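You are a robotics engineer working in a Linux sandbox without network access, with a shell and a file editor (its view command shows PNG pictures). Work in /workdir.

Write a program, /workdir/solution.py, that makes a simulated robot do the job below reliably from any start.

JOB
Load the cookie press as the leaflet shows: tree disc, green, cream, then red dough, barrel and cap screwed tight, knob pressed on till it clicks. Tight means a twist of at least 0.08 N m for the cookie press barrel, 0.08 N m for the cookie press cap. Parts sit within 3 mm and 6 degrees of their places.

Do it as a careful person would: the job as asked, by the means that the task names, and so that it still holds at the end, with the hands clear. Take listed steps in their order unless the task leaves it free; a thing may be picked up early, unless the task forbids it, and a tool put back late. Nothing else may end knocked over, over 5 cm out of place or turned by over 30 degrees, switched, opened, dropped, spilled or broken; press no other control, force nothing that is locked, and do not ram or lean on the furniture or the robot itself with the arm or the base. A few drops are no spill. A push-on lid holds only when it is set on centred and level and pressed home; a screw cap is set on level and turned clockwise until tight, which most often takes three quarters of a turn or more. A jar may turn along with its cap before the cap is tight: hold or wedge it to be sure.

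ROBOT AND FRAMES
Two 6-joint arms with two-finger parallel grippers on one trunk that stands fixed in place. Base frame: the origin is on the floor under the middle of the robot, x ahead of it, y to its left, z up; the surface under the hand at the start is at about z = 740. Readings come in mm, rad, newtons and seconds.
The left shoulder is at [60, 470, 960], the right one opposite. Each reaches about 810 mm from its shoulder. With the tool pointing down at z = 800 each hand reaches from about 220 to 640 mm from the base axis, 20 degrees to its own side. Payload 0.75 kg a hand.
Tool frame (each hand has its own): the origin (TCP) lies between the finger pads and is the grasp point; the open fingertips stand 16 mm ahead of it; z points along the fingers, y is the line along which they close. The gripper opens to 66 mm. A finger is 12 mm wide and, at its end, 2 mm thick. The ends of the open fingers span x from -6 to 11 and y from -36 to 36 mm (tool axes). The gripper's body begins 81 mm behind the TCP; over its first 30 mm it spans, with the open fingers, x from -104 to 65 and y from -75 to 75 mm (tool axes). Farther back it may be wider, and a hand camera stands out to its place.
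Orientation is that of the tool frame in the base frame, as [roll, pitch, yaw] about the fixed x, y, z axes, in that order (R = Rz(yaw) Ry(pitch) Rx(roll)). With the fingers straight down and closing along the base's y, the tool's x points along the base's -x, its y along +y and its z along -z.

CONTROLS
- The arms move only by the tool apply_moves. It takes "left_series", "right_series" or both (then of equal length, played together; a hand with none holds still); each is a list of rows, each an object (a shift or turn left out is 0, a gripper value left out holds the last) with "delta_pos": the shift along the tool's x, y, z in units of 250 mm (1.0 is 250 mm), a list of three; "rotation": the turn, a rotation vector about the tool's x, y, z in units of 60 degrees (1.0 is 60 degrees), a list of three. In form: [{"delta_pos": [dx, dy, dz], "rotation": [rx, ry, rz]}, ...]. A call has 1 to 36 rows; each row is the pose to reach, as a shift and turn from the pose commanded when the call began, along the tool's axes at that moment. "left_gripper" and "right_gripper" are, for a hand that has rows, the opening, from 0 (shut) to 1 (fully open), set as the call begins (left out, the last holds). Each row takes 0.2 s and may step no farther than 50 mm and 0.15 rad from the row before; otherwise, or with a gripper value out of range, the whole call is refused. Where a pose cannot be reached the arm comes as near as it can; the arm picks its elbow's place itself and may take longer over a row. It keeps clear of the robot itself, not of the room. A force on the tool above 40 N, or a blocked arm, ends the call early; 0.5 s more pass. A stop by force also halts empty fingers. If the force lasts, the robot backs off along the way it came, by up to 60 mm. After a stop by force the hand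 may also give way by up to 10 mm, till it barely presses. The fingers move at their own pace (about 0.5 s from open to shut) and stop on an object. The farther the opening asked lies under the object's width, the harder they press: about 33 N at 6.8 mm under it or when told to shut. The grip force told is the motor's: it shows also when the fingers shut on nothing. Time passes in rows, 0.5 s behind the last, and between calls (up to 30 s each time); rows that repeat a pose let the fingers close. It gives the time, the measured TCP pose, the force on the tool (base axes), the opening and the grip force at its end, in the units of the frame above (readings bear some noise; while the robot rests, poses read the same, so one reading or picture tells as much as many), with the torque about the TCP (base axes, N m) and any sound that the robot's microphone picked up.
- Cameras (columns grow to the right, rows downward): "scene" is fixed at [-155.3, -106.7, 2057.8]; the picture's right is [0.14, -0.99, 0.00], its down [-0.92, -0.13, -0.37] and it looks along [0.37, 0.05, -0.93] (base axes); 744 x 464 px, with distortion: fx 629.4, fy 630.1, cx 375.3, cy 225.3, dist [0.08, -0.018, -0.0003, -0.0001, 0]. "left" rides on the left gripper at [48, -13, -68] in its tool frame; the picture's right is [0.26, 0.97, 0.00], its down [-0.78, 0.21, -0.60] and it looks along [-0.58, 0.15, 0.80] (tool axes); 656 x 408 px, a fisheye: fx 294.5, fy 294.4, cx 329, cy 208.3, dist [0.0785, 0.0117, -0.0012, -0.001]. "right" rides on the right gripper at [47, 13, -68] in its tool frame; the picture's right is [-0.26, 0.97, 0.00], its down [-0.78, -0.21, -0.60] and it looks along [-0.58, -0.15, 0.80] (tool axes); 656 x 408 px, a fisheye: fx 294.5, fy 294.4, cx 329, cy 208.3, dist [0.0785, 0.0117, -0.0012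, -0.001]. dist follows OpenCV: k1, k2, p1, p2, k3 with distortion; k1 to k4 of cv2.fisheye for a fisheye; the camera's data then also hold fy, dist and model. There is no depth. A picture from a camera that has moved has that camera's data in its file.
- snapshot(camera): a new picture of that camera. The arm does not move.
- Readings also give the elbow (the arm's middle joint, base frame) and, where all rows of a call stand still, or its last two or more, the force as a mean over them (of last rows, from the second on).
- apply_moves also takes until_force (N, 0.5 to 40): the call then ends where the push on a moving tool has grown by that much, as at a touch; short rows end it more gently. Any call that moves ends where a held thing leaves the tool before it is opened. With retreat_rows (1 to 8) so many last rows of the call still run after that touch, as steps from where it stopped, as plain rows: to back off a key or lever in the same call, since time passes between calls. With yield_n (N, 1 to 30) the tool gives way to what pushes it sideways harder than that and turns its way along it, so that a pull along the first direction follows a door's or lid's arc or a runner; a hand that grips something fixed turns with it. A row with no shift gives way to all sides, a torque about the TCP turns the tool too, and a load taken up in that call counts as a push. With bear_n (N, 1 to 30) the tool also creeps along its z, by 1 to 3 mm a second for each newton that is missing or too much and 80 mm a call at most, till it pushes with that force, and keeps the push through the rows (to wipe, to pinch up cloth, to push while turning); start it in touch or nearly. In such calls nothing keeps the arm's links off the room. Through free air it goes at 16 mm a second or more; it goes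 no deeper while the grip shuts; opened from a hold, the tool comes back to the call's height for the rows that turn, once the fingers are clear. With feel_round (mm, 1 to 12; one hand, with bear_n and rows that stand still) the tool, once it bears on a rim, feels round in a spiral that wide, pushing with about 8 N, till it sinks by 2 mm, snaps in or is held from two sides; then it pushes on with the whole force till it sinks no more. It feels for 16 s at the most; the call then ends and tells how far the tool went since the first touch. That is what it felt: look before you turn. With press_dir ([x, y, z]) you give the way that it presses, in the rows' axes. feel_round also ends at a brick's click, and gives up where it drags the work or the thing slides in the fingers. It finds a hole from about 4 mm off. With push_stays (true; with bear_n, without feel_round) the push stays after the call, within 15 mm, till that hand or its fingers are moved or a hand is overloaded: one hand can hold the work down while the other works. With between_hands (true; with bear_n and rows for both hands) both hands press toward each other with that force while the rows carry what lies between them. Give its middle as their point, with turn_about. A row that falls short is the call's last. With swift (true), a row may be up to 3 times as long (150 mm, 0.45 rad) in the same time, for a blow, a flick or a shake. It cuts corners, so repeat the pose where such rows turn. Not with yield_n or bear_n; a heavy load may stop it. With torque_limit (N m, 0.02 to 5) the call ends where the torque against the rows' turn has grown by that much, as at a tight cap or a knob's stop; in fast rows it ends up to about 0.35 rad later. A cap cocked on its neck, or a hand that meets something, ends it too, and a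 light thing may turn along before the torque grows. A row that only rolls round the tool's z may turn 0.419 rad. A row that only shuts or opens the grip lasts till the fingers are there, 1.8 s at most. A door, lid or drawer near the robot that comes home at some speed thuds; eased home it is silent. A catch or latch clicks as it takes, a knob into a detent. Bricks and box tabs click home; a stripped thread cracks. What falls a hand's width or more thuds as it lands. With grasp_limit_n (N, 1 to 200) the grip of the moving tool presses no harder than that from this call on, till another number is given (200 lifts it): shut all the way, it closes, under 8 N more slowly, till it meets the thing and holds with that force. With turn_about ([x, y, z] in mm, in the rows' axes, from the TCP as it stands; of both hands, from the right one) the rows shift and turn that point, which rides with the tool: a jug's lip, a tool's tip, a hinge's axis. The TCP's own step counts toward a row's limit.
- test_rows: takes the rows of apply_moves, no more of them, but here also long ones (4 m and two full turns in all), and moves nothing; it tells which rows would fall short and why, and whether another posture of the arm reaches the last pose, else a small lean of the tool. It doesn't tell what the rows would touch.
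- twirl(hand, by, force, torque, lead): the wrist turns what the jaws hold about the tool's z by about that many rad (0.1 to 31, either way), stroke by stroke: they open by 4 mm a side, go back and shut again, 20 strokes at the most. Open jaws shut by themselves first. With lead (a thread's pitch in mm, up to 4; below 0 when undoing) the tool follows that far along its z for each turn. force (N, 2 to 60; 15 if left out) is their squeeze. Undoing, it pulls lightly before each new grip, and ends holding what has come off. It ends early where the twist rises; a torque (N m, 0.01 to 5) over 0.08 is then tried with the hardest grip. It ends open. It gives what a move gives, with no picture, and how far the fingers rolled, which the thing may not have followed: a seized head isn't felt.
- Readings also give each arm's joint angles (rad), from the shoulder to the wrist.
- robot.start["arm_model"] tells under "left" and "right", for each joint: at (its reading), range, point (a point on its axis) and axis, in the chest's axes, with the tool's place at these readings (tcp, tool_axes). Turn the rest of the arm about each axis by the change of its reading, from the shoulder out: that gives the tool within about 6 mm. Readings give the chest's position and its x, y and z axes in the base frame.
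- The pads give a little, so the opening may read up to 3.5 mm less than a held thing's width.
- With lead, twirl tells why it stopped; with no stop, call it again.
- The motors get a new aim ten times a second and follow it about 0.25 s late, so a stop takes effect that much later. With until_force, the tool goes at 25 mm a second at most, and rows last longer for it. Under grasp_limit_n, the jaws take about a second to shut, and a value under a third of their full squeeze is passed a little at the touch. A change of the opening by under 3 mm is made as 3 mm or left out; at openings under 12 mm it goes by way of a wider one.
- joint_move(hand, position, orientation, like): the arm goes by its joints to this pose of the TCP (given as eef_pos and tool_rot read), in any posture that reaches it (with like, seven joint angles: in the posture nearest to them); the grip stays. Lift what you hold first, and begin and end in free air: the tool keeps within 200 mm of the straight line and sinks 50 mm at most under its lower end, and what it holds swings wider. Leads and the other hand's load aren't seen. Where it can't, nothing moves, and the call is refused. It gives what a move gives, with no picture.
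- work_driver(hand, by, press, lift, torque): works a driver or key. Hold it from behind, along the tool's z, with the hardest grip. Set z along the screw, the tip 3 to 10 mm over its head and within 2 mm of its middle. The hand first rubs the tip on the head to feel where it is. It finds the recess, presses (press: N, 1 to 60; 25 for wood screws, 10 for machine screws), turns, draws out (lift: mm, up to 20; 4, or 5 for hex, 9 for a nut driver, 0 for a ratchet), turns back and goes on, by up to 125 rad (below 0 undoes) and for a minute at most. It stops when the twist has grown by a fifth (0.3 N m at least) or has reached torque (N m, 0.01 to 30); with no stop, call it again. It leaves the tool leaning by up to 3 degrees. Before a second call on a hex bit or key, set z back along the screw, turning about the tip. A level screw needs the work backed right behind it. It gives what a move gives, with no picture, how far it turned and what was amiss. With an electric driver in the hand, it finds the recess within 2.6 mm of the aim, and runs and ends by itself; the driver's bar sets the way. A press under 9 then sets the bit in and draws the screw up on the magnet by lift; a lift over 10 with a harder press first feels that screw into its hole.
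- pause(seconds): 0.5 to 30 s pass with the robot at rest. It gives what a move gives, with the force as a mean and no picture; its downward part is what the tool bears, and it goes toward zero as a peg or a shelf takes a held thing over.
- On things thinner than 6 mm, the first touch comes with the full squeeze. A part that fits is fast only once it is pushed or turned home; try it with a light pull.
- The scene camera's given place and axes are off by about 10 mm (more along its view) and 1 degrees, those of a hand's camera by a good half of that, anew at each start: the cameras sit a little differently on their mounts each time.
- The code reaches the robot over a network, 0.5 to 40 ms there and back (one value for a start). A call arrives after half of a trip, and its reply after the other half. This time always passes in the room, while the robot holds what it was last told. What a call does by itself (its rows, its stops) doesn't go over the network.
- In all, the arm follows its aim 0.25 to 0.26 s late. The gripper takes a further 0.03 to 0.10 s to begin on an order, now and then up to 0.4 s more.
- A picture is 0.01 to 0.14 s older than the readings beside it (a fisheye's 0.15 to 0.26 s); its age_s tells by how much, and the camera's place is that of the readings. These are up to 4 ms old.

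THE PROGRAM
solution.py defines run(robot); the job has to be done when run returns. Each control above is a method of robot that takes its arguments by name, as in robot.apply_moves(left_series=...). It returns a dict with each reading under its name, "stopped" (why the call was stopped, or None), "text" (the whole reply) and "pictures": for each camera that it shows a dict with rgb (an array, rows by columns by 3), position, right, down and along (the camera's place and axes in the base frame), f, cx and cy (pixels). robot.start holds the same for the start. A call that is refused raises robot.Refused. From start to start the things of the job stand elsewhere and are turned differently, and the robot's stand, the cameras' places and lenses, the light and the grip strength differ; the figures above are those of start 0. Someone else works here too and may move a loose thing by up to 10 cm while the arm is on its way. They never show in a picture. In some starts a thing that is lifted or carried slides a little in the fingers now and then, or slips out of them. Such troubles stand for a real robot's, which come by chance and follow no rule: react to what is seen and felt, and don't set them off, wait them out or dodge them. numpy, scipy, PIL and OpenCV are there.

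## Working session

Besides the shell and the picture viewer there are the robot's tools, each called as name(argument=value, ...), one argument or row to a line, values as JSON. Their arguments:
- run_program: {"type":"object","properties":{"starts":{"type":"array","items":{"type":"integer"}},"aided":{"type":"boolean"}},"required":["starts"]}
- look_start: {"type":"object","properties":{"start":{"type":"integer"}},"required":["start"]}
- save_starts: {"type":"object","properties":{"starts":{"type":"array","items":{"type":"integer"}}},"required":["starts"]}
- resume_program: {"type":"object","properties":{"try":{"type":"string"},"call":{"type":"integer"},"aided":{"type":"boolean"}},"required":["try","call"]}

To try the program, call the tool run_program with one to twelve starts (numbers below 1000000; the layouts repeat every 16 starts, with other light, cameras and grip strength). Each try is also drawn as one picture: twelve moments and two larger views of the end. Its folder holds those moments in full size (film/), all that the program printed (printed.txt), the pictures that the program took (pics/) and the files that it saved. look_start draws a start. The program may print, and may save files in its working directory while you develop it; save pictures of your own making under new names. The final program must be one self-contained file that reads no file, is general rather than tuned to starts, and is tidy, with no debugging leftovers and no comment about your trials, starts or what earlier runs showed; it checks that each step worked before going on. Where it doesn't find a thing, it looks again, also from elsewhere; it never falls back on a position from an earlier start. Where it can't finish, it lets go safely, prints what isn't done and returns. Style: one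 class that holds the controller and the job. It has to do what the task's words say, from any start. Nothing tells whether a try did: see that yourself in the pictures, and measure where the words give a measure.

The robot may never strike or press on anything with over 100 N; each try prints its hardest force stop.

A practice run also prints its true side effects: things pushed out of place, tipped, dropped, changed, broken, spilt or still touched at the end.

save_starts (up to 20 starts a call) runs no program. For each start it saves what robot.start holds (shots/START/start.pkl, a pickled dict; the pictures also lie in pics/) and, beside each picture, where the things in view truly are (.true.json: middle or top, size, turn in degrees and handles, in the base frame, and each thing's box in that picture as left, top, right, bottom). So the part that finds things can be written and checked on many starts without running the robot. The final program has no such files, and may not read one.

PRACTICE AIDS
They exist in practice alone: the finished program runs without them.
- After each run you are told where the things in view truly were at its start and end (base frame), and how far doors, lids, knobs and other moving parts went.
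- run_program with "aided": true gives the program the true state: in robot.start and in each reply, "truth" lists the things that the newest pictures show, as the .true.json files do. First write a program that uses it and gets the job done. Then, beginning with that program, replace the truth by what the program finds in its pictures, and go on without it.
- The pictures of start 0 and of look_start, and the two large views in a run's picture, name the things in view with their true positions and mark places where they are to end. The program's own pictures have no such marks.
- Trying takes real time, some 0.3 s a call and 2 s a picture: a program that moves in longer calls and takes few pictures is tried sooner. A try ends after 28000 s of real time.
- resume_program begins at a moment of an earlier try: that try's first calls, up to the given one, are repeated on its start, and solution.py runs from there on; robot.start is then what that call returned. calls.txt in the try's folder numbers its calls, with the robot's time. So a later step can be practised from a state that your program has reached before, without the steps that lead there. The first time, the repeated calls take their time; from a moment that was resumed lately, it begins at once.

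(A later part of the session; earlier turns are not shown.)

```bash
cd /workdir && ls && wc -l src/* && cat solution.py && cat dev.py
```

```text
__pycache__
ba.pkl
build.py
dev.py
dv.py
exp.py
fing.pkl
kin.py
mot.py
pics
press.py
py
rec.py
runs
shapes.py
shots
solution.py
src
start0
tools
views.pkl
vis.py
  161 src/10_kin.py
  144 src/20_shapes.py
  223 src/30_camera.py
  134 src/40_find.py
  177 src/50_plan.py
   11 src/55_const.py
  160 src/60_motion.py
  134 src/65_survey.py
  100 src/70_handle.py
  140 src/75_fit.py
  195 src/80_job.py
 1579 total
import sys; sys.path.insert(0,'/workdir')
import dev
def run(robot): dev.drive(robot)
import sys,copy,time,traceback,pickle; sys.path.insert(0,'/workdir')
import press; from press import *; from rec import *
np.set_printoptions(precision=1,suppress=True,linewidth=220)
NAMES={'foot':'press foot','disc':'tree disc','barrel':'barrel','green':'green dough','cream':'cream dough','red':'red dough','plunger':'plunger','cap':'press cap','knob':'knob','flower':'flower','star':'star disc'}
def short(k):
    for n,v in NAMES.items():
        if v in k: return n
def bs(b): return '%s t%.1f%s'%(b.base,np.degrees(np.arccos(np.clip(b.axis[2],-1,1))),' m%.2f'%b.match if hasattr(b,'match') else '')
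def hs(b): return '%s lean%.1f'%(b.base,np.degrees(np.arctan2(-b.axis[0],-b.axis[2])))
def fmt(x):
    if isinstance(x,Record):
        if hasattr(x,'hand'): return x.hand
        if hasattr(x,'place'): return 'hop(%s g%d%s -> %s)'%(x.arm.hand,x.grasp,' lean%.0f'%np.degrees(GRASPS[x.body.shape.kind][x.grasp][1]),bs(x.place) if x.place else None)
        if hasattr(x,'shape'): return bs(x)
        return 'v%d'%getattr(x,'n',-1)
    if isinstance(x,(list,tuple)): return '['+','.join(fmt(v) for v in x[:4])+']'
    if isinstance(x,np.ndarray): return str(x) if x.size==3 else '.'
    if isinstance(x,float): return '%.2f'%x
    return 'fn' if callable(x) else str(x)
class Dev(CookiePressLoader):
    depth=0
    def __init__(s,robot,log='log.txt'):
        s.f=open(log,'w'); s.n=0; s.seen={}; s.views=[]; s.fits=[]; s.t0=time.time(); super().__init__(robot)
    def say(s,*a): print('%4d %6.1f'%(getattr(s.robot,'i',None) if isinstance(s.robot,Replay) else len(s.robot.calls),s.reply['time_s']),'  '*s.depth,*a,file=s.f,flush=True)
    def note(s,r):
        super().note(r)
        if r['stopped']: s.say('STOPPED',r['stopped'])
        if 'heard' in r['text']: s.say('HEARD',r['text'][r['text'].find('heard'):])
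    def snap(s,arm):
        v=super().snap(arm); v.n=len(s.views); v.call=(s.robot.i if isinstance(s.robot,Replay) else len(s.robot.calls))-1
        r=s.robot.calls[v.call][2]; T={short(t['name']):t for t in r.get('truth') or [] if short(t['name'])}
        s.views.append(dict(call=v.call,hand=arm.hand,q=v.q,width=v.width,truth=T))
        held=[a.held.name for a in s.arms if a.held]
        for n,t in T.items():
            c=np.array(t['centre']); o=s.seen.get(n)
            if n not in held and o is not None and (norm(c-o[0])>2.5 or abs(t['tilt']-o[1])>2): s.say('   TRUTH',n,o[0],'->',c,'tilt',t['tilt'],'(v%d)'%v.n)
            s.seen[n]=(c,t['tilt'])
        for a in s.arms:
            if a.held and a.held.name in T and s.board is not None and a is arm:
                t=T[a.held.name]; p,R=tool_pose(a); s.say('   truth in hand',R.T@(s.tomodel(t['centre'])-p),'tilt',t['tilt'],'w',a.width)
        return v
    def tomodel(s,p):
        if not hasattr(s,'tb'): s.tb=[t for k,t in s.robot.truth.items() if 'board' in k][0]
        return turn(2,s.board[2]-np.radians(s.tb['yaw']+90))@(np.array(p,float)-np.r_[s.tb['centre'][:2],0])+np.r_[s.board[:2],0]
    def save(s): pickle.dump(dict(views=s.views,fits=s.fits,arms=s.arms,board=s.board),open('dev.pkl','wb'))
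def wrap(name,post=None,enter=False):
    f=getattr(CookiePressLoader,name,None)
    if f is None: return
    def g(s,*a,**k):
        args=' '.join(fmt(x) for x in a)
        if enter: s.say('>',name,args)
        s.depth+=enter
        try: r=f(s,*a,**k)
        except Exception as e: s.depth-=enter; s.say('!',name,args,repr(e)); raise
        s.depth-=enter; s.last=r
        if not enter or r is not None or post: s.say('=',name,'' if enter else args,'' if r is None else '-> '+fmt(r),post(s,*a) if post else '')
        return r
    setattr(Dev,name,g)
for n in 'fit_disc fit_barrel move_press fit_dough fit_plunger fit_cap fit_knob pick put inspect present enter screw_down clamp_rod unclamp_rod look_for recover look_round take_hold flatten_disc'.split(): wrap(n,enter=True)
for n in 'refit plan sink locate seated'.split(): wrap(n)
wrap('survey',lambda s:' '.join('\n      %s %s'%(n,bs(b)) for n,b in s.parts.items())+' real %.0f'%(time.time()-s.t0),True)
wrap('at_seat',lambda s,n:'rise %.1f tint %.2f'%(s.last.rise,s.last.tint))
wrap('gauge',lambda s,a,v:hs(a.held.body)+' mid %s m%.2f'%(middle(a.held.body),a.held.match))
wrap('grip',lambda s,a,*x:'w %.1f z %.1f'%(a.width,tool_pose(a)[0][2]))
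wrap('bear',lambda s,a,*x:'z %.1f F %s'%(s.height_of(a),s.reply[a.hand+'_wrist_force']))
_ease=CookiePressLoader.ease
def ease(s,arm,p,axes,*a,**k):
    _ease(s,arm,p,axes,*a,**k); s.say('   ease',tool_pose(arm)[0]-p)
Dev.ease=ease
_play=CookiePressLoader.play
def play(s,arm,goals,**k):
    _play(s,arm,goals,**k)
    if arm.push and arm.held and len(goals)>3: s.say('   twist lag %.0f z %.1f w %.1f'%((arm.goal-arm.q)[5]*1000*SIDE[arm.hand],s.height_of(arm),arm.width))
Dev.play=play
def drive(robot):
    r=Recorder(robot); m=Dev(r); fb=press.fit_body
    def fit(body,views,spread,axes=np.eye(3),others=(),reaches=(5,3,2,2)):
        b=fb(body,views,spread,axes,others,reaches)
        if m.parts or m.pedestals: 
            if m.pedestals: m.fits.append(dict(who=sys._getframe(1).f_code.co_name+'/'+sys._getframe(2).f_code.co_name,body=copy.copy(body),views=[v.n for v in views],spread=spread,axes=axes,others=[copy.copy(o) for o in others],reaches=reaches,result=make_body(b.shape,b.base,b.axis),match=b.match))
        return b
    press.fit_body=fit
    try: m.run(); print('done',m.reply['time_s'],'real %.0f'%(time.time()-m.t0)); m.say('DONE')
    except Exception as e: m.say(traceback.format_exc()); print('EXC',repr(e)[:200],m.fitted)
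    finally: r.save(); m.save()
```

```bash
cd /workdir && cat src/55_const* src/60_motion* src/65_survey*
```

```text
# Survey views: the spot aimed at, from the board's middle (ahead, to the arm's own side); the tool's
# azimuth, tilt and roll; the camera's distance.
SURVEY = [(-60, 320, 0, 0, 0, 330), (100, 300, 0, 0.1, 0, 330), (0, 250, 0, 0, 1.5, 310), (-110, 170, 0.3, 0.15, 2.7, 330),
          (110, 130, 0.2, 0.2, 0, 330), (-60, 50, 0.3, 0, 0, 320), (60, 60, 1.0, 0.45, 0.9, 380), (-20, 180, 0.5, 0, -1.6, 310),
          (60, 200, -0.4, 0.4, 0, 430)]

# Height of each part's underside over the foot's, when it is fitted, and of the barrel's mouth.
SEATS = {"foot": 0, "disc": 11, "barrel": 14, "green": 14, "cream": 42, "red": 70, "plunger": 98, "cap": 127, "knob": 185.5}
MOUTH = 139.0
SHOULDER_ONLY = np.eye(6)[1]
DITHER = [(0, 0), (0, 0), (0.9, 0), (-0.9, 0), (0, 0.9), (0, -0.9)]
# ---------------------------------------------------------------- the job


class Trouble(Exception):
    """A step did not go as planned; it is begun again after a new look."""


class Lost(Trouble):
    """A part on the board is not where it was thought to be."""

    def __init__(self, name):
        super().__init__("the %s is not where it was" % name)
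        self.name = name


class CookiePressLoader:
    """Drives both arms by their hand cameras and loads the press step by step."""

    def __init__(self, robot):
        self.robot, self.reply = robot, robot.start
        self.left, self.right = self.arms = [self.make_arm(hand) for hand in SIDE]
        self.board = None
        self.parts, self.pedestals, self.fitted, self.press_views = {}, [], [], []
        self.heard, self.cleared = "", False

    def make_arm(self, hand):
        start, q = self.robot.start, read_joints(hand, self.robot.start)
        picture, (p, axes) = start["pictures"][hand], forward(hand, q)[:2]
        camera = Rotation.from_matrix(np.c_[picture["right"], picture["down"], picture["along"]]).as_matrix()
        return Record(hand=hand, q=q, goal=q, aim=None, way=np.zeros(6), trim=np.zeros(6), push=0.0, held=None,
                      width=start[hand + "_width"], balance=np.ones(3), model=np.zeros(len(MODEL_SPREAD)),
                      mount=(axes.T @ (picture["position"] - p), axes.T @ camera))

    # ------------------------------------------------------------ motion

    def note(self, reply):
        self.reply = reply
        self.heard += "".join(line for line in reply["text"].splitlines() if line.startswith("heard"))
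        for arm in self.arms:
            arm.q, arm.width = read_joints(arm.hand, reply), reply[arm.hand + "_width"]

    def anchor(self, arm):
        """Commands the arm to where it stands, so that later rows start from a known pose."""
        arm.goal, arm.way, arm.push = arm.q, np.zeros(6), 0.0
        arm.aim = arm.goal - trail(arm, arm.goal)
        p, axes = forward(arm.hand, arm.aim)[:2]
        try:
            self.note(self.robot.joint_move(hand=arm.hand, position=p.tolist(), like=np.insert(arm.aim, 2, 0).tolist(),
                                            orientation=Rotation.from_matrix(axes).as_euler("xyz").tolist()))
        except self.robot.Refused:
            arm.aim = arm.q

    def play(self, arm, goals, **options):
        """Leads the joints through goals, aiming off for droop and friction. None relaxes them where they are."""
        aims = [arm.aim]
        for goal in goals:
            if goal is None:
                arm.way = np.zeros(6)
            else:
                arm.way, arm.goal = np.clip(arm.way + (goal - arm.goal) / 0.002, -1, 1), goal
            last, aim = aims[-1], arm.goal - trail(arm, arm.goal)
            p, axes = forward(arm.hand, np.array([last, aim]))[:2]
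            count = int(max(norm(p[1] - p[0]) / 42, norm(unrot(axes[0].T @ axes[1])) / 0.13)) + 1
            aims += [last + (aim - last) * (i + 1) / count for i in range(count)]
        for first in range(0, len(aims) - 1, 36):
            p, axes = forward(arm.hand, np.array(aims[first:first + 37]))[:2]
            rows = [{"delta_pos": (axes[0].T @ (p[i] - p[0]) / 250).tolist(),
                     "rotation": (unrot(axes[0].T @ axes[i]) / np.radians(60)).tolist()} for i in range(1, len(p))]
            self.note(self.robot.apply_moves(**{arm.hand + "_series": rows}, **options))
            if self.reply["stopped"] or "hand out of reach" in self.reply["text"]:
                reason = self.reply["stopped"] or "a move fell short"
                self.anchor(arm)
                raise Trouble(reason)
        arm.aim = aims[-1]

    def line(self, arm, p, axes=None, step=25.0, start=None):
        """Joint goals that take the tool straight to a pose."""
        p0, axes0 = tool_pose(arm, arm.goal if start is None else start)
        spin = np.zeros(3) if axes is None else unrot(axes0.T @ axes)
        count = int(max(norm(p - p0) / step, norm(spin) / 0.1)) + 1
        t = np.arange(1, count + 1)[:, None] / count
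        goals = solve(arm, p0 + (p - p0) * t, axes0 @ rot(spin * t))
        if np.isnan(goals).any():
            raise Trouble("a pose is out of reach")
        return list(goals)

    def swing(self, arm, goal, start=None):
        """Joint goals that turn all joints evenly to a posture."""
        start = arm.goal if start is None else start
        p, axes = forward(arm.hand, np.linspace(start, goal, 9))[:2]
        angle = norm(unrot(np.swapaxes(axes[:-1], 1, 2) @ axes[1:])).max()
        return list(np.linspace(start, goal, int(8 * max(norm(np.diff(p, axis=0)).max() / 30, angle / 0.11)) + 2)[1:])

    def grip(self, arm, width, force=200):
        self.play(arm, [None])
        self.play(arm, [None], **{arm.hand + "_gripper": min(width / 66, 1.0)}, grasp_limit_n=force)

    def snap(self, arm):
        return make_view(arm, self.robot.snapshot(camera=arm.hand)["pictures"][arm.hand])

    def ease(self, arm, p, axes, back=UP * 14, learn=0.5):
        """Comes to rest at a pose from a little way back, each joint beyond its friction."""
        goal = solve(arm, p, axes)
        lead = solve(arm, p + back, axes) - goal
        if np.isnan(lead).any():
            raise Trouble("a pose is out of reach")
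        lead = np.where(lead < -0.002, -1, 1) * np.maximum(abs(lead), [0.006, 0.01, 0.01, 0.012, 0.012, 0.012])
        ramp = [goal + lead * t for t in (1, 0.7, 0.45, 0.25, 0.1, 0, 0, 0)]
        self.play(arm, self.line(arm, *tool_pose(arm, ramp[0]))[:-1] + ramp + [None])
        arm.trim = np.clip(arm.trim + learn * (arm.q - goal), -0.015, 0.015)

    def yield_to_work(self, arm):
        """Takes all strain off an arm that touches something, leaving it where it is."""
        arm.goal, arm.push = arm.q, 0.0
        self.play(arm, [None, None])

    def raised(self, arm, q, level):
        """The posture with the tool lifted to a level, drawn in toward the shoulder as far as it must be."""
        p, axes = tool_pose(arm, q)
        inward = -heading(bearing(arm.hand, p)) * np.arange(0, 200, 15.0)[:, None]
        options = solve(arm, p + UP * max(level - p[2], 0) + inward, np.tile(axes, (len(inward), 1, 1)))
        able = (options[:, 2] > min(q[2], 0.6) - 0.01) & (abs(options - q).max(1) < 1.2)
        return options[able.argmax()] if able.any() else q

    def room_along(self, arm, postures, balls):
        """The least gap that the hand and what it holds keep from everything on a path."""
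        p, axes = tool_pose(arm, np.array(postures))
        gap = clearance(p, axes, arm.width if arm.held else 66, balls, self.board).min()
        for *centre, size in balls_of([arm.held.body] if arm.held else []):
            points = p + axes @ centre
            gap = min(gap, headroom(self.board, points).min() - size, (norm(points[:, None] - balls[:, :3]) - balls[:, 3]).min() - size)
        return gap

    def travel(self, arm, goal, opening=None, rest=2):
        """Goes to a posture by the lowest way that is clear: up, across and down."""
        if np.isnan(goal).any():
            raise Trouble("a pose is out of reach")
        for other in self.arms:
            if other is not arm and not other.held and abs(other.goal - self.park_pose(other)).max() > 0.1:
                self.follow_route(other, self.park_pose(other), 66, 0)
        self.follow_route(arm, goal, opening, rest)

    def follow_route(self, arm, goal, opening, rest):
        balls, routes = balls_of([*self.parts.values(), *self.pedestals]), []
        for level in (0, 830, 860, 890, 920, 950, 985, 1020, 1060, 1100):
            up, down = self.raised(arm, arm.goal, level), self.raised(arm, goal, level)
            crossing = self.swing(arm, down, up)
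            routes.append((self.room_along(arm, crossing, balls), self.swing(arm, up) + crossing + self.swing(arm, goal, down)))
            if routes[-1][0] > 18:
                break
        options = {} if opening is None or arm.held else {arm.hand + "_gripper": opening / 66}
        self.play(arm, max(routes, key=lambda route: route[0])[1] + [goal] * rest, **options)

    def back_off(self, arm, distance):
        p, axes = tool_pose(arm, arm.goal)
        self.play(arm, self.line(arm, p - axes[:, 2] * distance, step=15))

    def lift(self, arm, height, step=12.0):
        self.play(arm, self.line(arm, tool_pose(arm, arm.goal)[0] + UP * height, step=step))

    # ------------------------------------------------------------ looking

    def park_pose(self, arm):
        return solve(arm, np.array([250.0, -470 * SIDE[arm.hand], 1040.0]), pointing(0.0))

    def viewpoint(self, arm, target, azimuth, tilt, roll, distance):
        """A posture whose camera has the target well in view, leaning the tool out as far as it must."""
        for lean in np.arange(0, 1.2, 0.1):
            axes = rot(np.cross(heading(bearing(arm.hand, target)), UP) * lean) @ pointing(azimuth, tilt, roll)
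            ray = axes @ unit(np.array([-0.38, 0.1 * -SIDE[arm.hand], 1.0]))
            q = solve(arm, target - ray * distance - axes @ arm.mount[0], axes)
            if within_limits(q):
                return q
        return None

    def viewpoints(self, arm, wishes):
        """Postures for those of the wished views that keep the hand well above everything."""
        top = max([865.0] + [on_axis(body, body.shape.height)[2] for body in self.parts.values()])
        extra = top - 865 + (arm.held.body.shape.height if arm.held else 0)
        postures = [self.viewpoint(arm, *wish[:-1], wish[-1] + extra) for wish in wishes]
        poses = [(q, tool_pose(arm, q)[0]) for q in postures if q is not None]
        return [q for q, p in poses if p[2] > 925 + extra and p[0] < self.board[0] + 65 + (p[2] - TABLE_Z) * 0.72]

    def board_postures(self, arm, shift=(0, 0)):
        s = SIDE[arm.hand]
        return self.viewpoints(arm, [(np.r_[self.board[:2] + shift + [ahead, -s * aside], BOARD_Z], s * azimuth, tilt, s * roll, distance)
                                     for ahead, aside, azimuth, tilt, roll, distance in SURVEY])

    def survey_views(self, arm, postures):
        views = []
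        for i, q in enumerate(postures):
            self.play(arm, self.swing(arm, q) + [q, q], **{arm.hand + "_gripper": 1.0 if i % 3 == 0 else 0.2})
            views.append(self.snap(arm))
        self.play(arm, self.swing(arm, self.park_pose(arm)), **{arm.hand + "_gripper": 1.0})
        return views

    def survey(self):
        """Looks the board over with both hand cameras, calibrates the arms by it and finds the parts."""
        for arm in self.arms:
            self.anchor(arm)
            self.play(arm, self.line(arm, np.r_[tool_pose(arm)[0][:2], max(tool_pose(arm)[0][2], 1040)]))
            self.play(arm, self.swing(arm, self.park_pose(arm)))
        views = []
        for arm in self.arms:
            s = SIDE[arm.hand]
            mine = self.survey_views(arm, [solve(arm, np.array([x, -s * y, 1040.0]), pointing(0.0))
                                           for x, y in ((230, 390), (400, 300), (260, 100))])
            find_mount(arm, mine)
            views += mine
        self.board = find_board(views)
        for arm in self.arms:
            views += self.survey_views(arm, self.board_postures(arm))
        calibrate(self.arms, views, self.board, [], (60, 40, 25, 15, 8, 4, 3))
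        for arm in self.arms:
            arm.balance = find_balance([view for view in views if view.arm is arm], self.board)
        missing = self.locate(PARTS, views)
        landmarks = [body for body in self.parts.values() if body.axis[2] > 0.999 and body.match > 0.5]
        for body in landmarks:
            body.axis, body.base[2] = UP, np.round(body.base[2], -1)
        calibrate(self.arms, views, self.board, landmarks, (4, 3, 2, 2))
        if missing:
            self.look_round()
        self.pedestals = [self.parts[name] for name in ("disc", "flower", "star") if name in self.parts]

    def locate(self, names, views):
        """Confirms the named parts where they were, or else searches the views for them. Returns those not surely found."""
        chart, unsure = tint_map(views, self.board), []
        for name in names:
            old = self.parts.pop(name, None)
            if old:
                body = settle_fit(old, nearest_views(views, middle(old)), self.others(name))
                if body.match > sure_match(old.shape) and body.base[2] < BOARD_Z + old.shape.height + 15:
                    self.parts[name] = body
                    continue
            unsure.append((name, old))
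        for name, old in unsure:
            shape = old.shape if old else SHAPES[PARTS[name][0]]
            self.parts[name] = find_part(name, shape, views, self.board, chart, self.others(name)) or old
            if self.parts[name] is None:
                del self.parts[name]
            elif self.parts[name] is old:
                old.match = 0.0
        return [name for name, _ in unsure if name not in self.parts or self.parts[name].match < sure_match(self.parts[name].shape)]

    def views_from(self, arm, postures):
        views = []
        for i, q in enumerate(postures):
            self.travel(arm, q, 66 if i % 3 == 0 else 14)
            views.append(self.snap(arm))
            mask_fingers(views[-1], arm.held.body if arm.held else None)
        return views

    def look_round(self):
        """Looks for all loose parts again, and once more from elsewhere if one is missing."""
        held, views = [arm.held.name for arm in self.arms if arm.held], []
        names = [name for name in PARTS if name not in held + self.fitted]
        for shift in ((25, 30), (-70, -40)):
            for arm in self.arms:
                views += self.views_from(arm, self.board_postures(arm, shift))
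            names = self.locate(names, views)
            if not names:
                return
        for name in names:
            if name not in self.parts or not self.parts[name].match:
                if name in SEATS:
                    raise Trouble("the %s is nowhere to be seen" % name)

    def look_for(self, name):
        """Searches for a part round the place where it was last seen, and then all over the board."""
        spot = np.r_[middle(self.parts[name])[:2], BOARD_Z]
        arm = min(self.arms, key=lambda arm: radius(arm.hand, spot) + 300 * bool(arm.held))
        azimuth = bearing(arm.hand, spot)
        views = self.views_from(arm, self.viewpoints(arm, [(spot + heading(azimuth + angle) * 50, azimuth, 0.0, roll, 350)
                                                           for angle, roll in ((0, 0), (1.6, 0.7), (3.1, 0), (-1.6, -0.7))]))
        if len(views) < 3 or self.locate([name], views):
            self.look_round()

    def others(self, name):
        return [body for other, body in self.parts.items() if other != name]

    def screens(self, name, view):
        """The bodies that may hide a part in a view, with the one in that hand."""
        near = [body for body in self.others(name) if norm(middle(body) - middle(self.parts[name])) < 220]
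        return near + ([placed(view.arm.held.body, *tool_pose(view.arm, view.q))] if view.arm.held else [])

    def refit(self, name, views, reach=7.0):
        """Finds a part again in close views, near where it was."""
        body, screens = self.parts[name], self.screens(name, views[-1])
        body = settle_fit(search_body(body, views, lattice(np.eye(3), (reach, reach, 0), 0.7), screens), views, screens)
        if body.match < 0.7 * sure_match(body.shape):
            raise Lost(name)
        self.parts[name] = body
        return body
```

```bash
cd /workdir && cat src/70_handle* src/75_fit*
```

```text
    # ------------------------------------------------------------ picking and placing

    def holds(self, arm):
        """Whether the fingers stand as wide as the part that they should hold."""
        kind = arm.held.body.shape.kind
        return -(7.5 if kind == "dough" else 4.5) < arm.width - GRIPS[kind][0] < 2.5

    def check_grip(self, arm):
        if not self.holds(arm):
            raise Trouble("the %s is not in the hand" % arm.held.name)

    def gauge(self, arm, view):
        """Measures how the held part sits between the fingers."""
        self.check_grip(arm)
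        p, axes = tool_pose(arm, view.q)
        body = search_body(placed(arm.held.body, p, axes), [view], lattice(axes, (5, 0, 7), 0.6))
        body = fit_body(body, [view], (3, 0.3, 3, 0.003, 0.06, 0.003), axes, reaches=(7, 4, 3, 3))
        arm.held.match = body.match
        arm.held.body = seen_from(body, p, axes)

    def pick(self, name, hop):
        """Looks at a part twice on the way in, takes it and lifts it."""
        arm, axes, self.parts[name] = hop.arm, hop.axes, hop.body
        meant, opening = grasped(hop.body.shape, hop.grasp), GRIPS[hop.body.shape.kind][2]
        p, axes = tool_for(meant, hop.body, axes)
        far = [q for q in (solve(arm, p - axes[:, 2] * back, axes) for back in (95, 80, 65, 50)) if q[2] > 0.5]
        self.travel(arm, far[0] if far else np.full(6, np.nan), opening)
        p, axes = tool_for(meant, self.refit(name, [self.snap(arm)]), axes)
        self.ease(arm, p - axes[:, 2] * 36, axes)
        self.close_on(arm, name, self.refit(name, [self.snap(arm)], 4.0), hop.grasp, axes)
        del self.parts[name]
        self.lift(arm, 30)

    def close_on(self, arm, name, body, grasp, axes):
        p, axes = tool_for(grasped(body.shape, grasp), body, axes)
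        self.ease(arm, p, axes, unit(UP - axes[:, 2]) * 14, learn=0)
        self.grip(arm, 0, GRIPS[body.shape.kind][1])
        self.play(arm, [None] * 2)
        body = seen_from(body, *tool_pose(arm))
        body.axis, body.base[1] = unit(body.axis * [1, 0, 1]), 0
        arm.held = Record(name=name, body=body, grasp=grasp)
        self.check_grip(arm)

    def let_go(self, arm):
        """Opens the fingers and notes where the part was left."""
        held, arm.held = arm.held, None
        if held.name not in self.fitted:
            self.parts[held.name] = placed(held.body, *tool_pose(arm))
        self.grip(arm, GRIPS[held.body.shape.kind][2])

    def put(self, arm, hop):
        """Sets the held part down on the board."""
        name = arm.held.name
        p, axes = tool_for(arm.held.body, hop.place, hop.place_axes)
        self.travel(arm, solve(arm, p + UP * 35, axes), rest=0)
        self.ease(arm, p + UP * 20, axes)
        self.gauge(arm, self.snap(arm))
        p, axes = tool_for(arm.held.body, hop.place, axes)
        self.ease(arm, p - UP * 1.5, axes, learn=0)
        self.yield_to_work(arm)
        self.let_go(arm)
        self.parts[name] = resting(hop.place.shape, middle(self.parts[name]), BOARD_Z, np.arccos(hop.place.axis[2]),
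                                   np.arctan2(hop.place.axis[1], hop.place.axis[0]))
        self.back_off(arm, 50)

    def plan(self, name, either_end=False, **goal):
        holder = next((arm for arm in self.arms if arm.held and arm.held.name == name), None)
        body = placed(holder.held.body, *tool_pose(holder)) if holder else self.parts[name]
        bodies = [body, flipped(body)] if either_end and not holder else [body]
        hop = plan_hop(self.arms, bodies, balls_of(self.others(name) + self.pedestals * (name != "disc")), self.board,
                       held=(holder, holder.held.grasp) if holder else None, **goal)
        if hop is None:
            raise Trouble("no way to take the %s" % name)
        return hop

    def fetch(self, name, arm, either_end=False):
        """Gets a part into an arm's fitting grasp, setting it down on the way as often as needed."""
        for _ in range(6):
            hop = self.plan(name, either_end, fitter=arm)
            if not hop.arm.held:
                self.pick(name, hop)
            if hop.place is None:
                return
            self.put(hop.arm, hop)
        raise Trouble("the %s can't be brought to hand" % name)

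    def shift(self, name, spot_cost):
        """Stands a part upright on a spot of low cost, unless it stands well already."""
        for _ in range(6):
            body = self.parts.get(name)
            if body and body.axis[2] > 0.99 and on_board(self.board, body.base, 30) and \
                    np.isfinite(spot_cost(body.base + lattice(np.eye(3), (8, 8, 0), 8.0))).any():
                return
            hop = self.plan(name, PARTS[name][0] == "dough", spot_cost=spot_cost)
            if not hop.arm.held:
                self.pick(name, hop)
            self.put(hop.arm, hop)
            self.press_views = [] if name == "foot" else self.press_views
        raise Trouble("the %s can't be brought to its place" % name)

    # ------------------------------------------------------------ work on the press

    @property
    def press(self):
        return self.parts["foot"]

    def set_fitted(self, names):
        """Notes which parts belong to the press."""
        self.fitted = names
        layers = [(PARTS[name][0], SEATS[name]) for name in ["foot"] + names]
        rigid = [layer for layer in layers if layer[0] in ("foot", "barrel", "cap")]
        self.press.shape = make_shape("press" if "barrel" in names else "foot", rigid, [x for x in layers if x not in rigid])
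        for name in names:
            self.parts.pop(name, None)

    def work_axes(self, arm, height):
        """Tool axes for work straight over the press, rolled away from tall neighbours if need be."""
        rolls = np.array([0, 0.5, -0.5, 1, -1, 1.5, -1.5])
        axes = pointing(np.full(len(rolls), bearing(arm.hand, self.press.base)), 0.0, rolls)
        cost = pose_cost(arm, self.press.base + UP * height, axes, 66, balls_of(self.others("foot")), self.board)
        return axes[(cost + 0.05 * abs(rolls)).argmin()]

    def inspect(self, arm):
        """Measures the press with the empty hand from three places above it."""
        axes, views = self.work_axes(arm, self.press.shape.height), []
        for x, y, z in ((-12, 0, 70), (-8, 22, 42), (-8, -22, 42)):
            p = on_axis(self.press, self.press.shape.height) + axes @ [x, y, -z]
            if views:
                self.play(arm, self.line(arm, p, axes) + [solve(arm, p, axes)] * 2)
            else:
                self.travel(arm, solve(arm, p, axes), 66)
            views.append(self.snap(arm))
            self.refit("foot", views, 14.0 if len(views) == 1 else 1.0)
        self.press_views = views
        return views

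    def at_seat(self, name):
        """Fits a part at its seat in the press, from the views of the last inspection."""
        kind, seat = PARTS[name][0], on_axis(self.press, SEATS[name])
        below = make_shape("foot", [("foot", 0)], [(PARTS[part][0], SEATS[part]) for part in self.fitted if part != name])
        screens, lean = [make_body(below, self.press.base, self.press.axis)], 0.2 if kind == "disc" else 0.02
        body = search_body(make_body(SHAPES[kind], seat), self.press_views, lattice(np.eye(3), (1.5, 1.5, 8), 0.75), screens)
        body = fit_body(body, self.press_views, (1, 1, 2, lean, lean, lean), others=screens, reaches=(4, 3, 2))
        body.rise = middle(body)[2] - seat[2] - body.shape.height / 2
        body.tint = likeness(tints(self.press_views, on_axis(body, body.shape.height) + lattice(np.eye(3), (9, 9, 0), 6.0)), name).mean()
        return body

    def seated(self, name):
        body = self.at_seat(name)
        return body.match > 0.25 and abs(body.rise) < 7.5 and body.axis[2] > 0.99

    def present(self, arm, mouth):
        """Brings the held part over a mouth on the press and measures both. Returns the mouth and the tool's axes."""
        before = self.press.base.copy()
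        target = make_body(arm.held.body.shape, mouth)
        p, axes = tool_for(arm.held.body, target, self.work_axes(arm, mouth[2] - before[2]))
        self.travel(arm, solve(arm, p + UP * 35 - axes[:, 0] * 14, axes))
        view = self.snap(arm)
        self.gauge(arm, view)
        kept = self.press
        if norm(self.refit("foot", [view]).base - before) < 2.0:
            self.parts["foot"] = kept
        target.base = mouth = mouth + self.press.base - before
        p, axes = tool_for(arm.held.body, target, axes)
        self.ease(arm, p + UP * 12, axes)
        self.gauge(arm, self.snap(arm))
        return mouth, tool_for(arm.held.body, target, axes)[1]

    def height_of(self, arm, tip=0.0):
        return on_axis(placed(arm.held.body, *tool_pose(arm)), tip)[2]

    def aim(self, arm, mouth, axes, tip=0.0, gap=4.0):
        """Stops the held part's point at height tip a gap above the mouth, so that the shoulder alone lowers it in."""
        point, reach = on_axis(arm.held.body, tip), radius(arm.hand, mouth)
        goal = solve(arm, mouth - axes @ point, axes) - SHOULDER_ONLY * gap / reach
        for i in range(16):
            self.ease(arm, *tool_pose(arm, goal), learn=max(0.6 - 0.1 * i, 0.25))
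            p, now = tool_pose(arm, arm.q + SHOULDER_ONLY * (self.height_of(arm, tip) - mouth[2]) / reach)
            if norm((p + now @ point - mouth)[:2]) < 0.3 + 0.03 * i:
                return
        raise Trouble("the arm doesn't come to rest over the press")

    def sink(self, arm, level, tip=0.0):
        """Lowers the held part's point to a level with the shoulder alone; returns how far it stays above."""
        drop = SHOULDER_ONLY * (self.height_of(arm, tip) - level) / radius(arm.hand, tool_pose(arm)[0])
        self.play(arm, [arm.goal + drop * t for t in (0.25, 0.5, 0.75, 1, 1)])
        return self.height_of(arm, tip) - level

    def enter(self, arm, mouth, axes, depth, tip=0.0):
        """Lowers the held part into a mouth, trying a little to each side where it lands on the rim."""
        for x, y in DITHER:
            self.aim(arm, mouth + [x, y, 0], axes, tip)
            if self.sink(arm, mouth[2] - depth, tip) < depth - 2.5:
                return
            self.check_grip(arm)
        raise Trouble("the %s doesn't go in" % arm.held.name)

    def bear(self, arm, force):
        """Pushes down with about that force from where the arm stands."""
        if not arm.push:
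            arm.goal = arm.q
        arm.push, arm.way = force, np.array([0, 1.0, 1, 0, 0, 0])
        self.play(arm, [arm.goal] * 3)

    def screw_down(self, arm):
        """Turns the held part clockwise, stroke by stroke, until the wrist lags; returns whether it got tight."""
        roll = np.eye(6)[5] * SIDE[arm.hand]
        for _ in range(5):
            self.bear(arm, 10)
            while arm.goal @ roll < 2.55:
                self.play(arm, self.swing(arm, arm.goal + roll * min(0.88, 2.6 - arm.goal @ roll)))
                if (arm.goal - arm.q) @ roll > 0.018:
                    self.yield_to_work(arm)
                    return True
            self.yield_to_work(arm)
            self.grip(arm, 66)
            self.play(arm, self.swing(arm, arm.goal - roll * 5.2))
            self.grip(arm, 0)
            self.check_grip(arm)
        return False

    def take_hold(self, arm, name):
        """Grasps a part that sits loosely on the press, unless the hand has it already."""
        if not arm.held:
            self.inspect(arm)
            self.close_on(arm, name, self.at_seat(name), 0, tool_pose(arm)[1])

    def withdraw(self, arm):
        """Lets go of a fitted part and takes the hand up."""
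        if arm.held.name in ("barrel", "cap"):
            self.press.base[:2] = middle(placed(arm.held.body, *tool_pose(arm)))[:2]
        self.let_go(arm)
        self.lift(arm, max(on_axis(self.press, self.press.shape.height)[2] + 40 - tool_pose(arm)[0][2], 25), 20)

    def confirm(self, arm, name):
        self.inspect(arm)
        if not self.seated(name):
            self.set_fitted([part for part in self.fitted if part != name])
            raise Trouble("the %s is not at its seat" % name)
```

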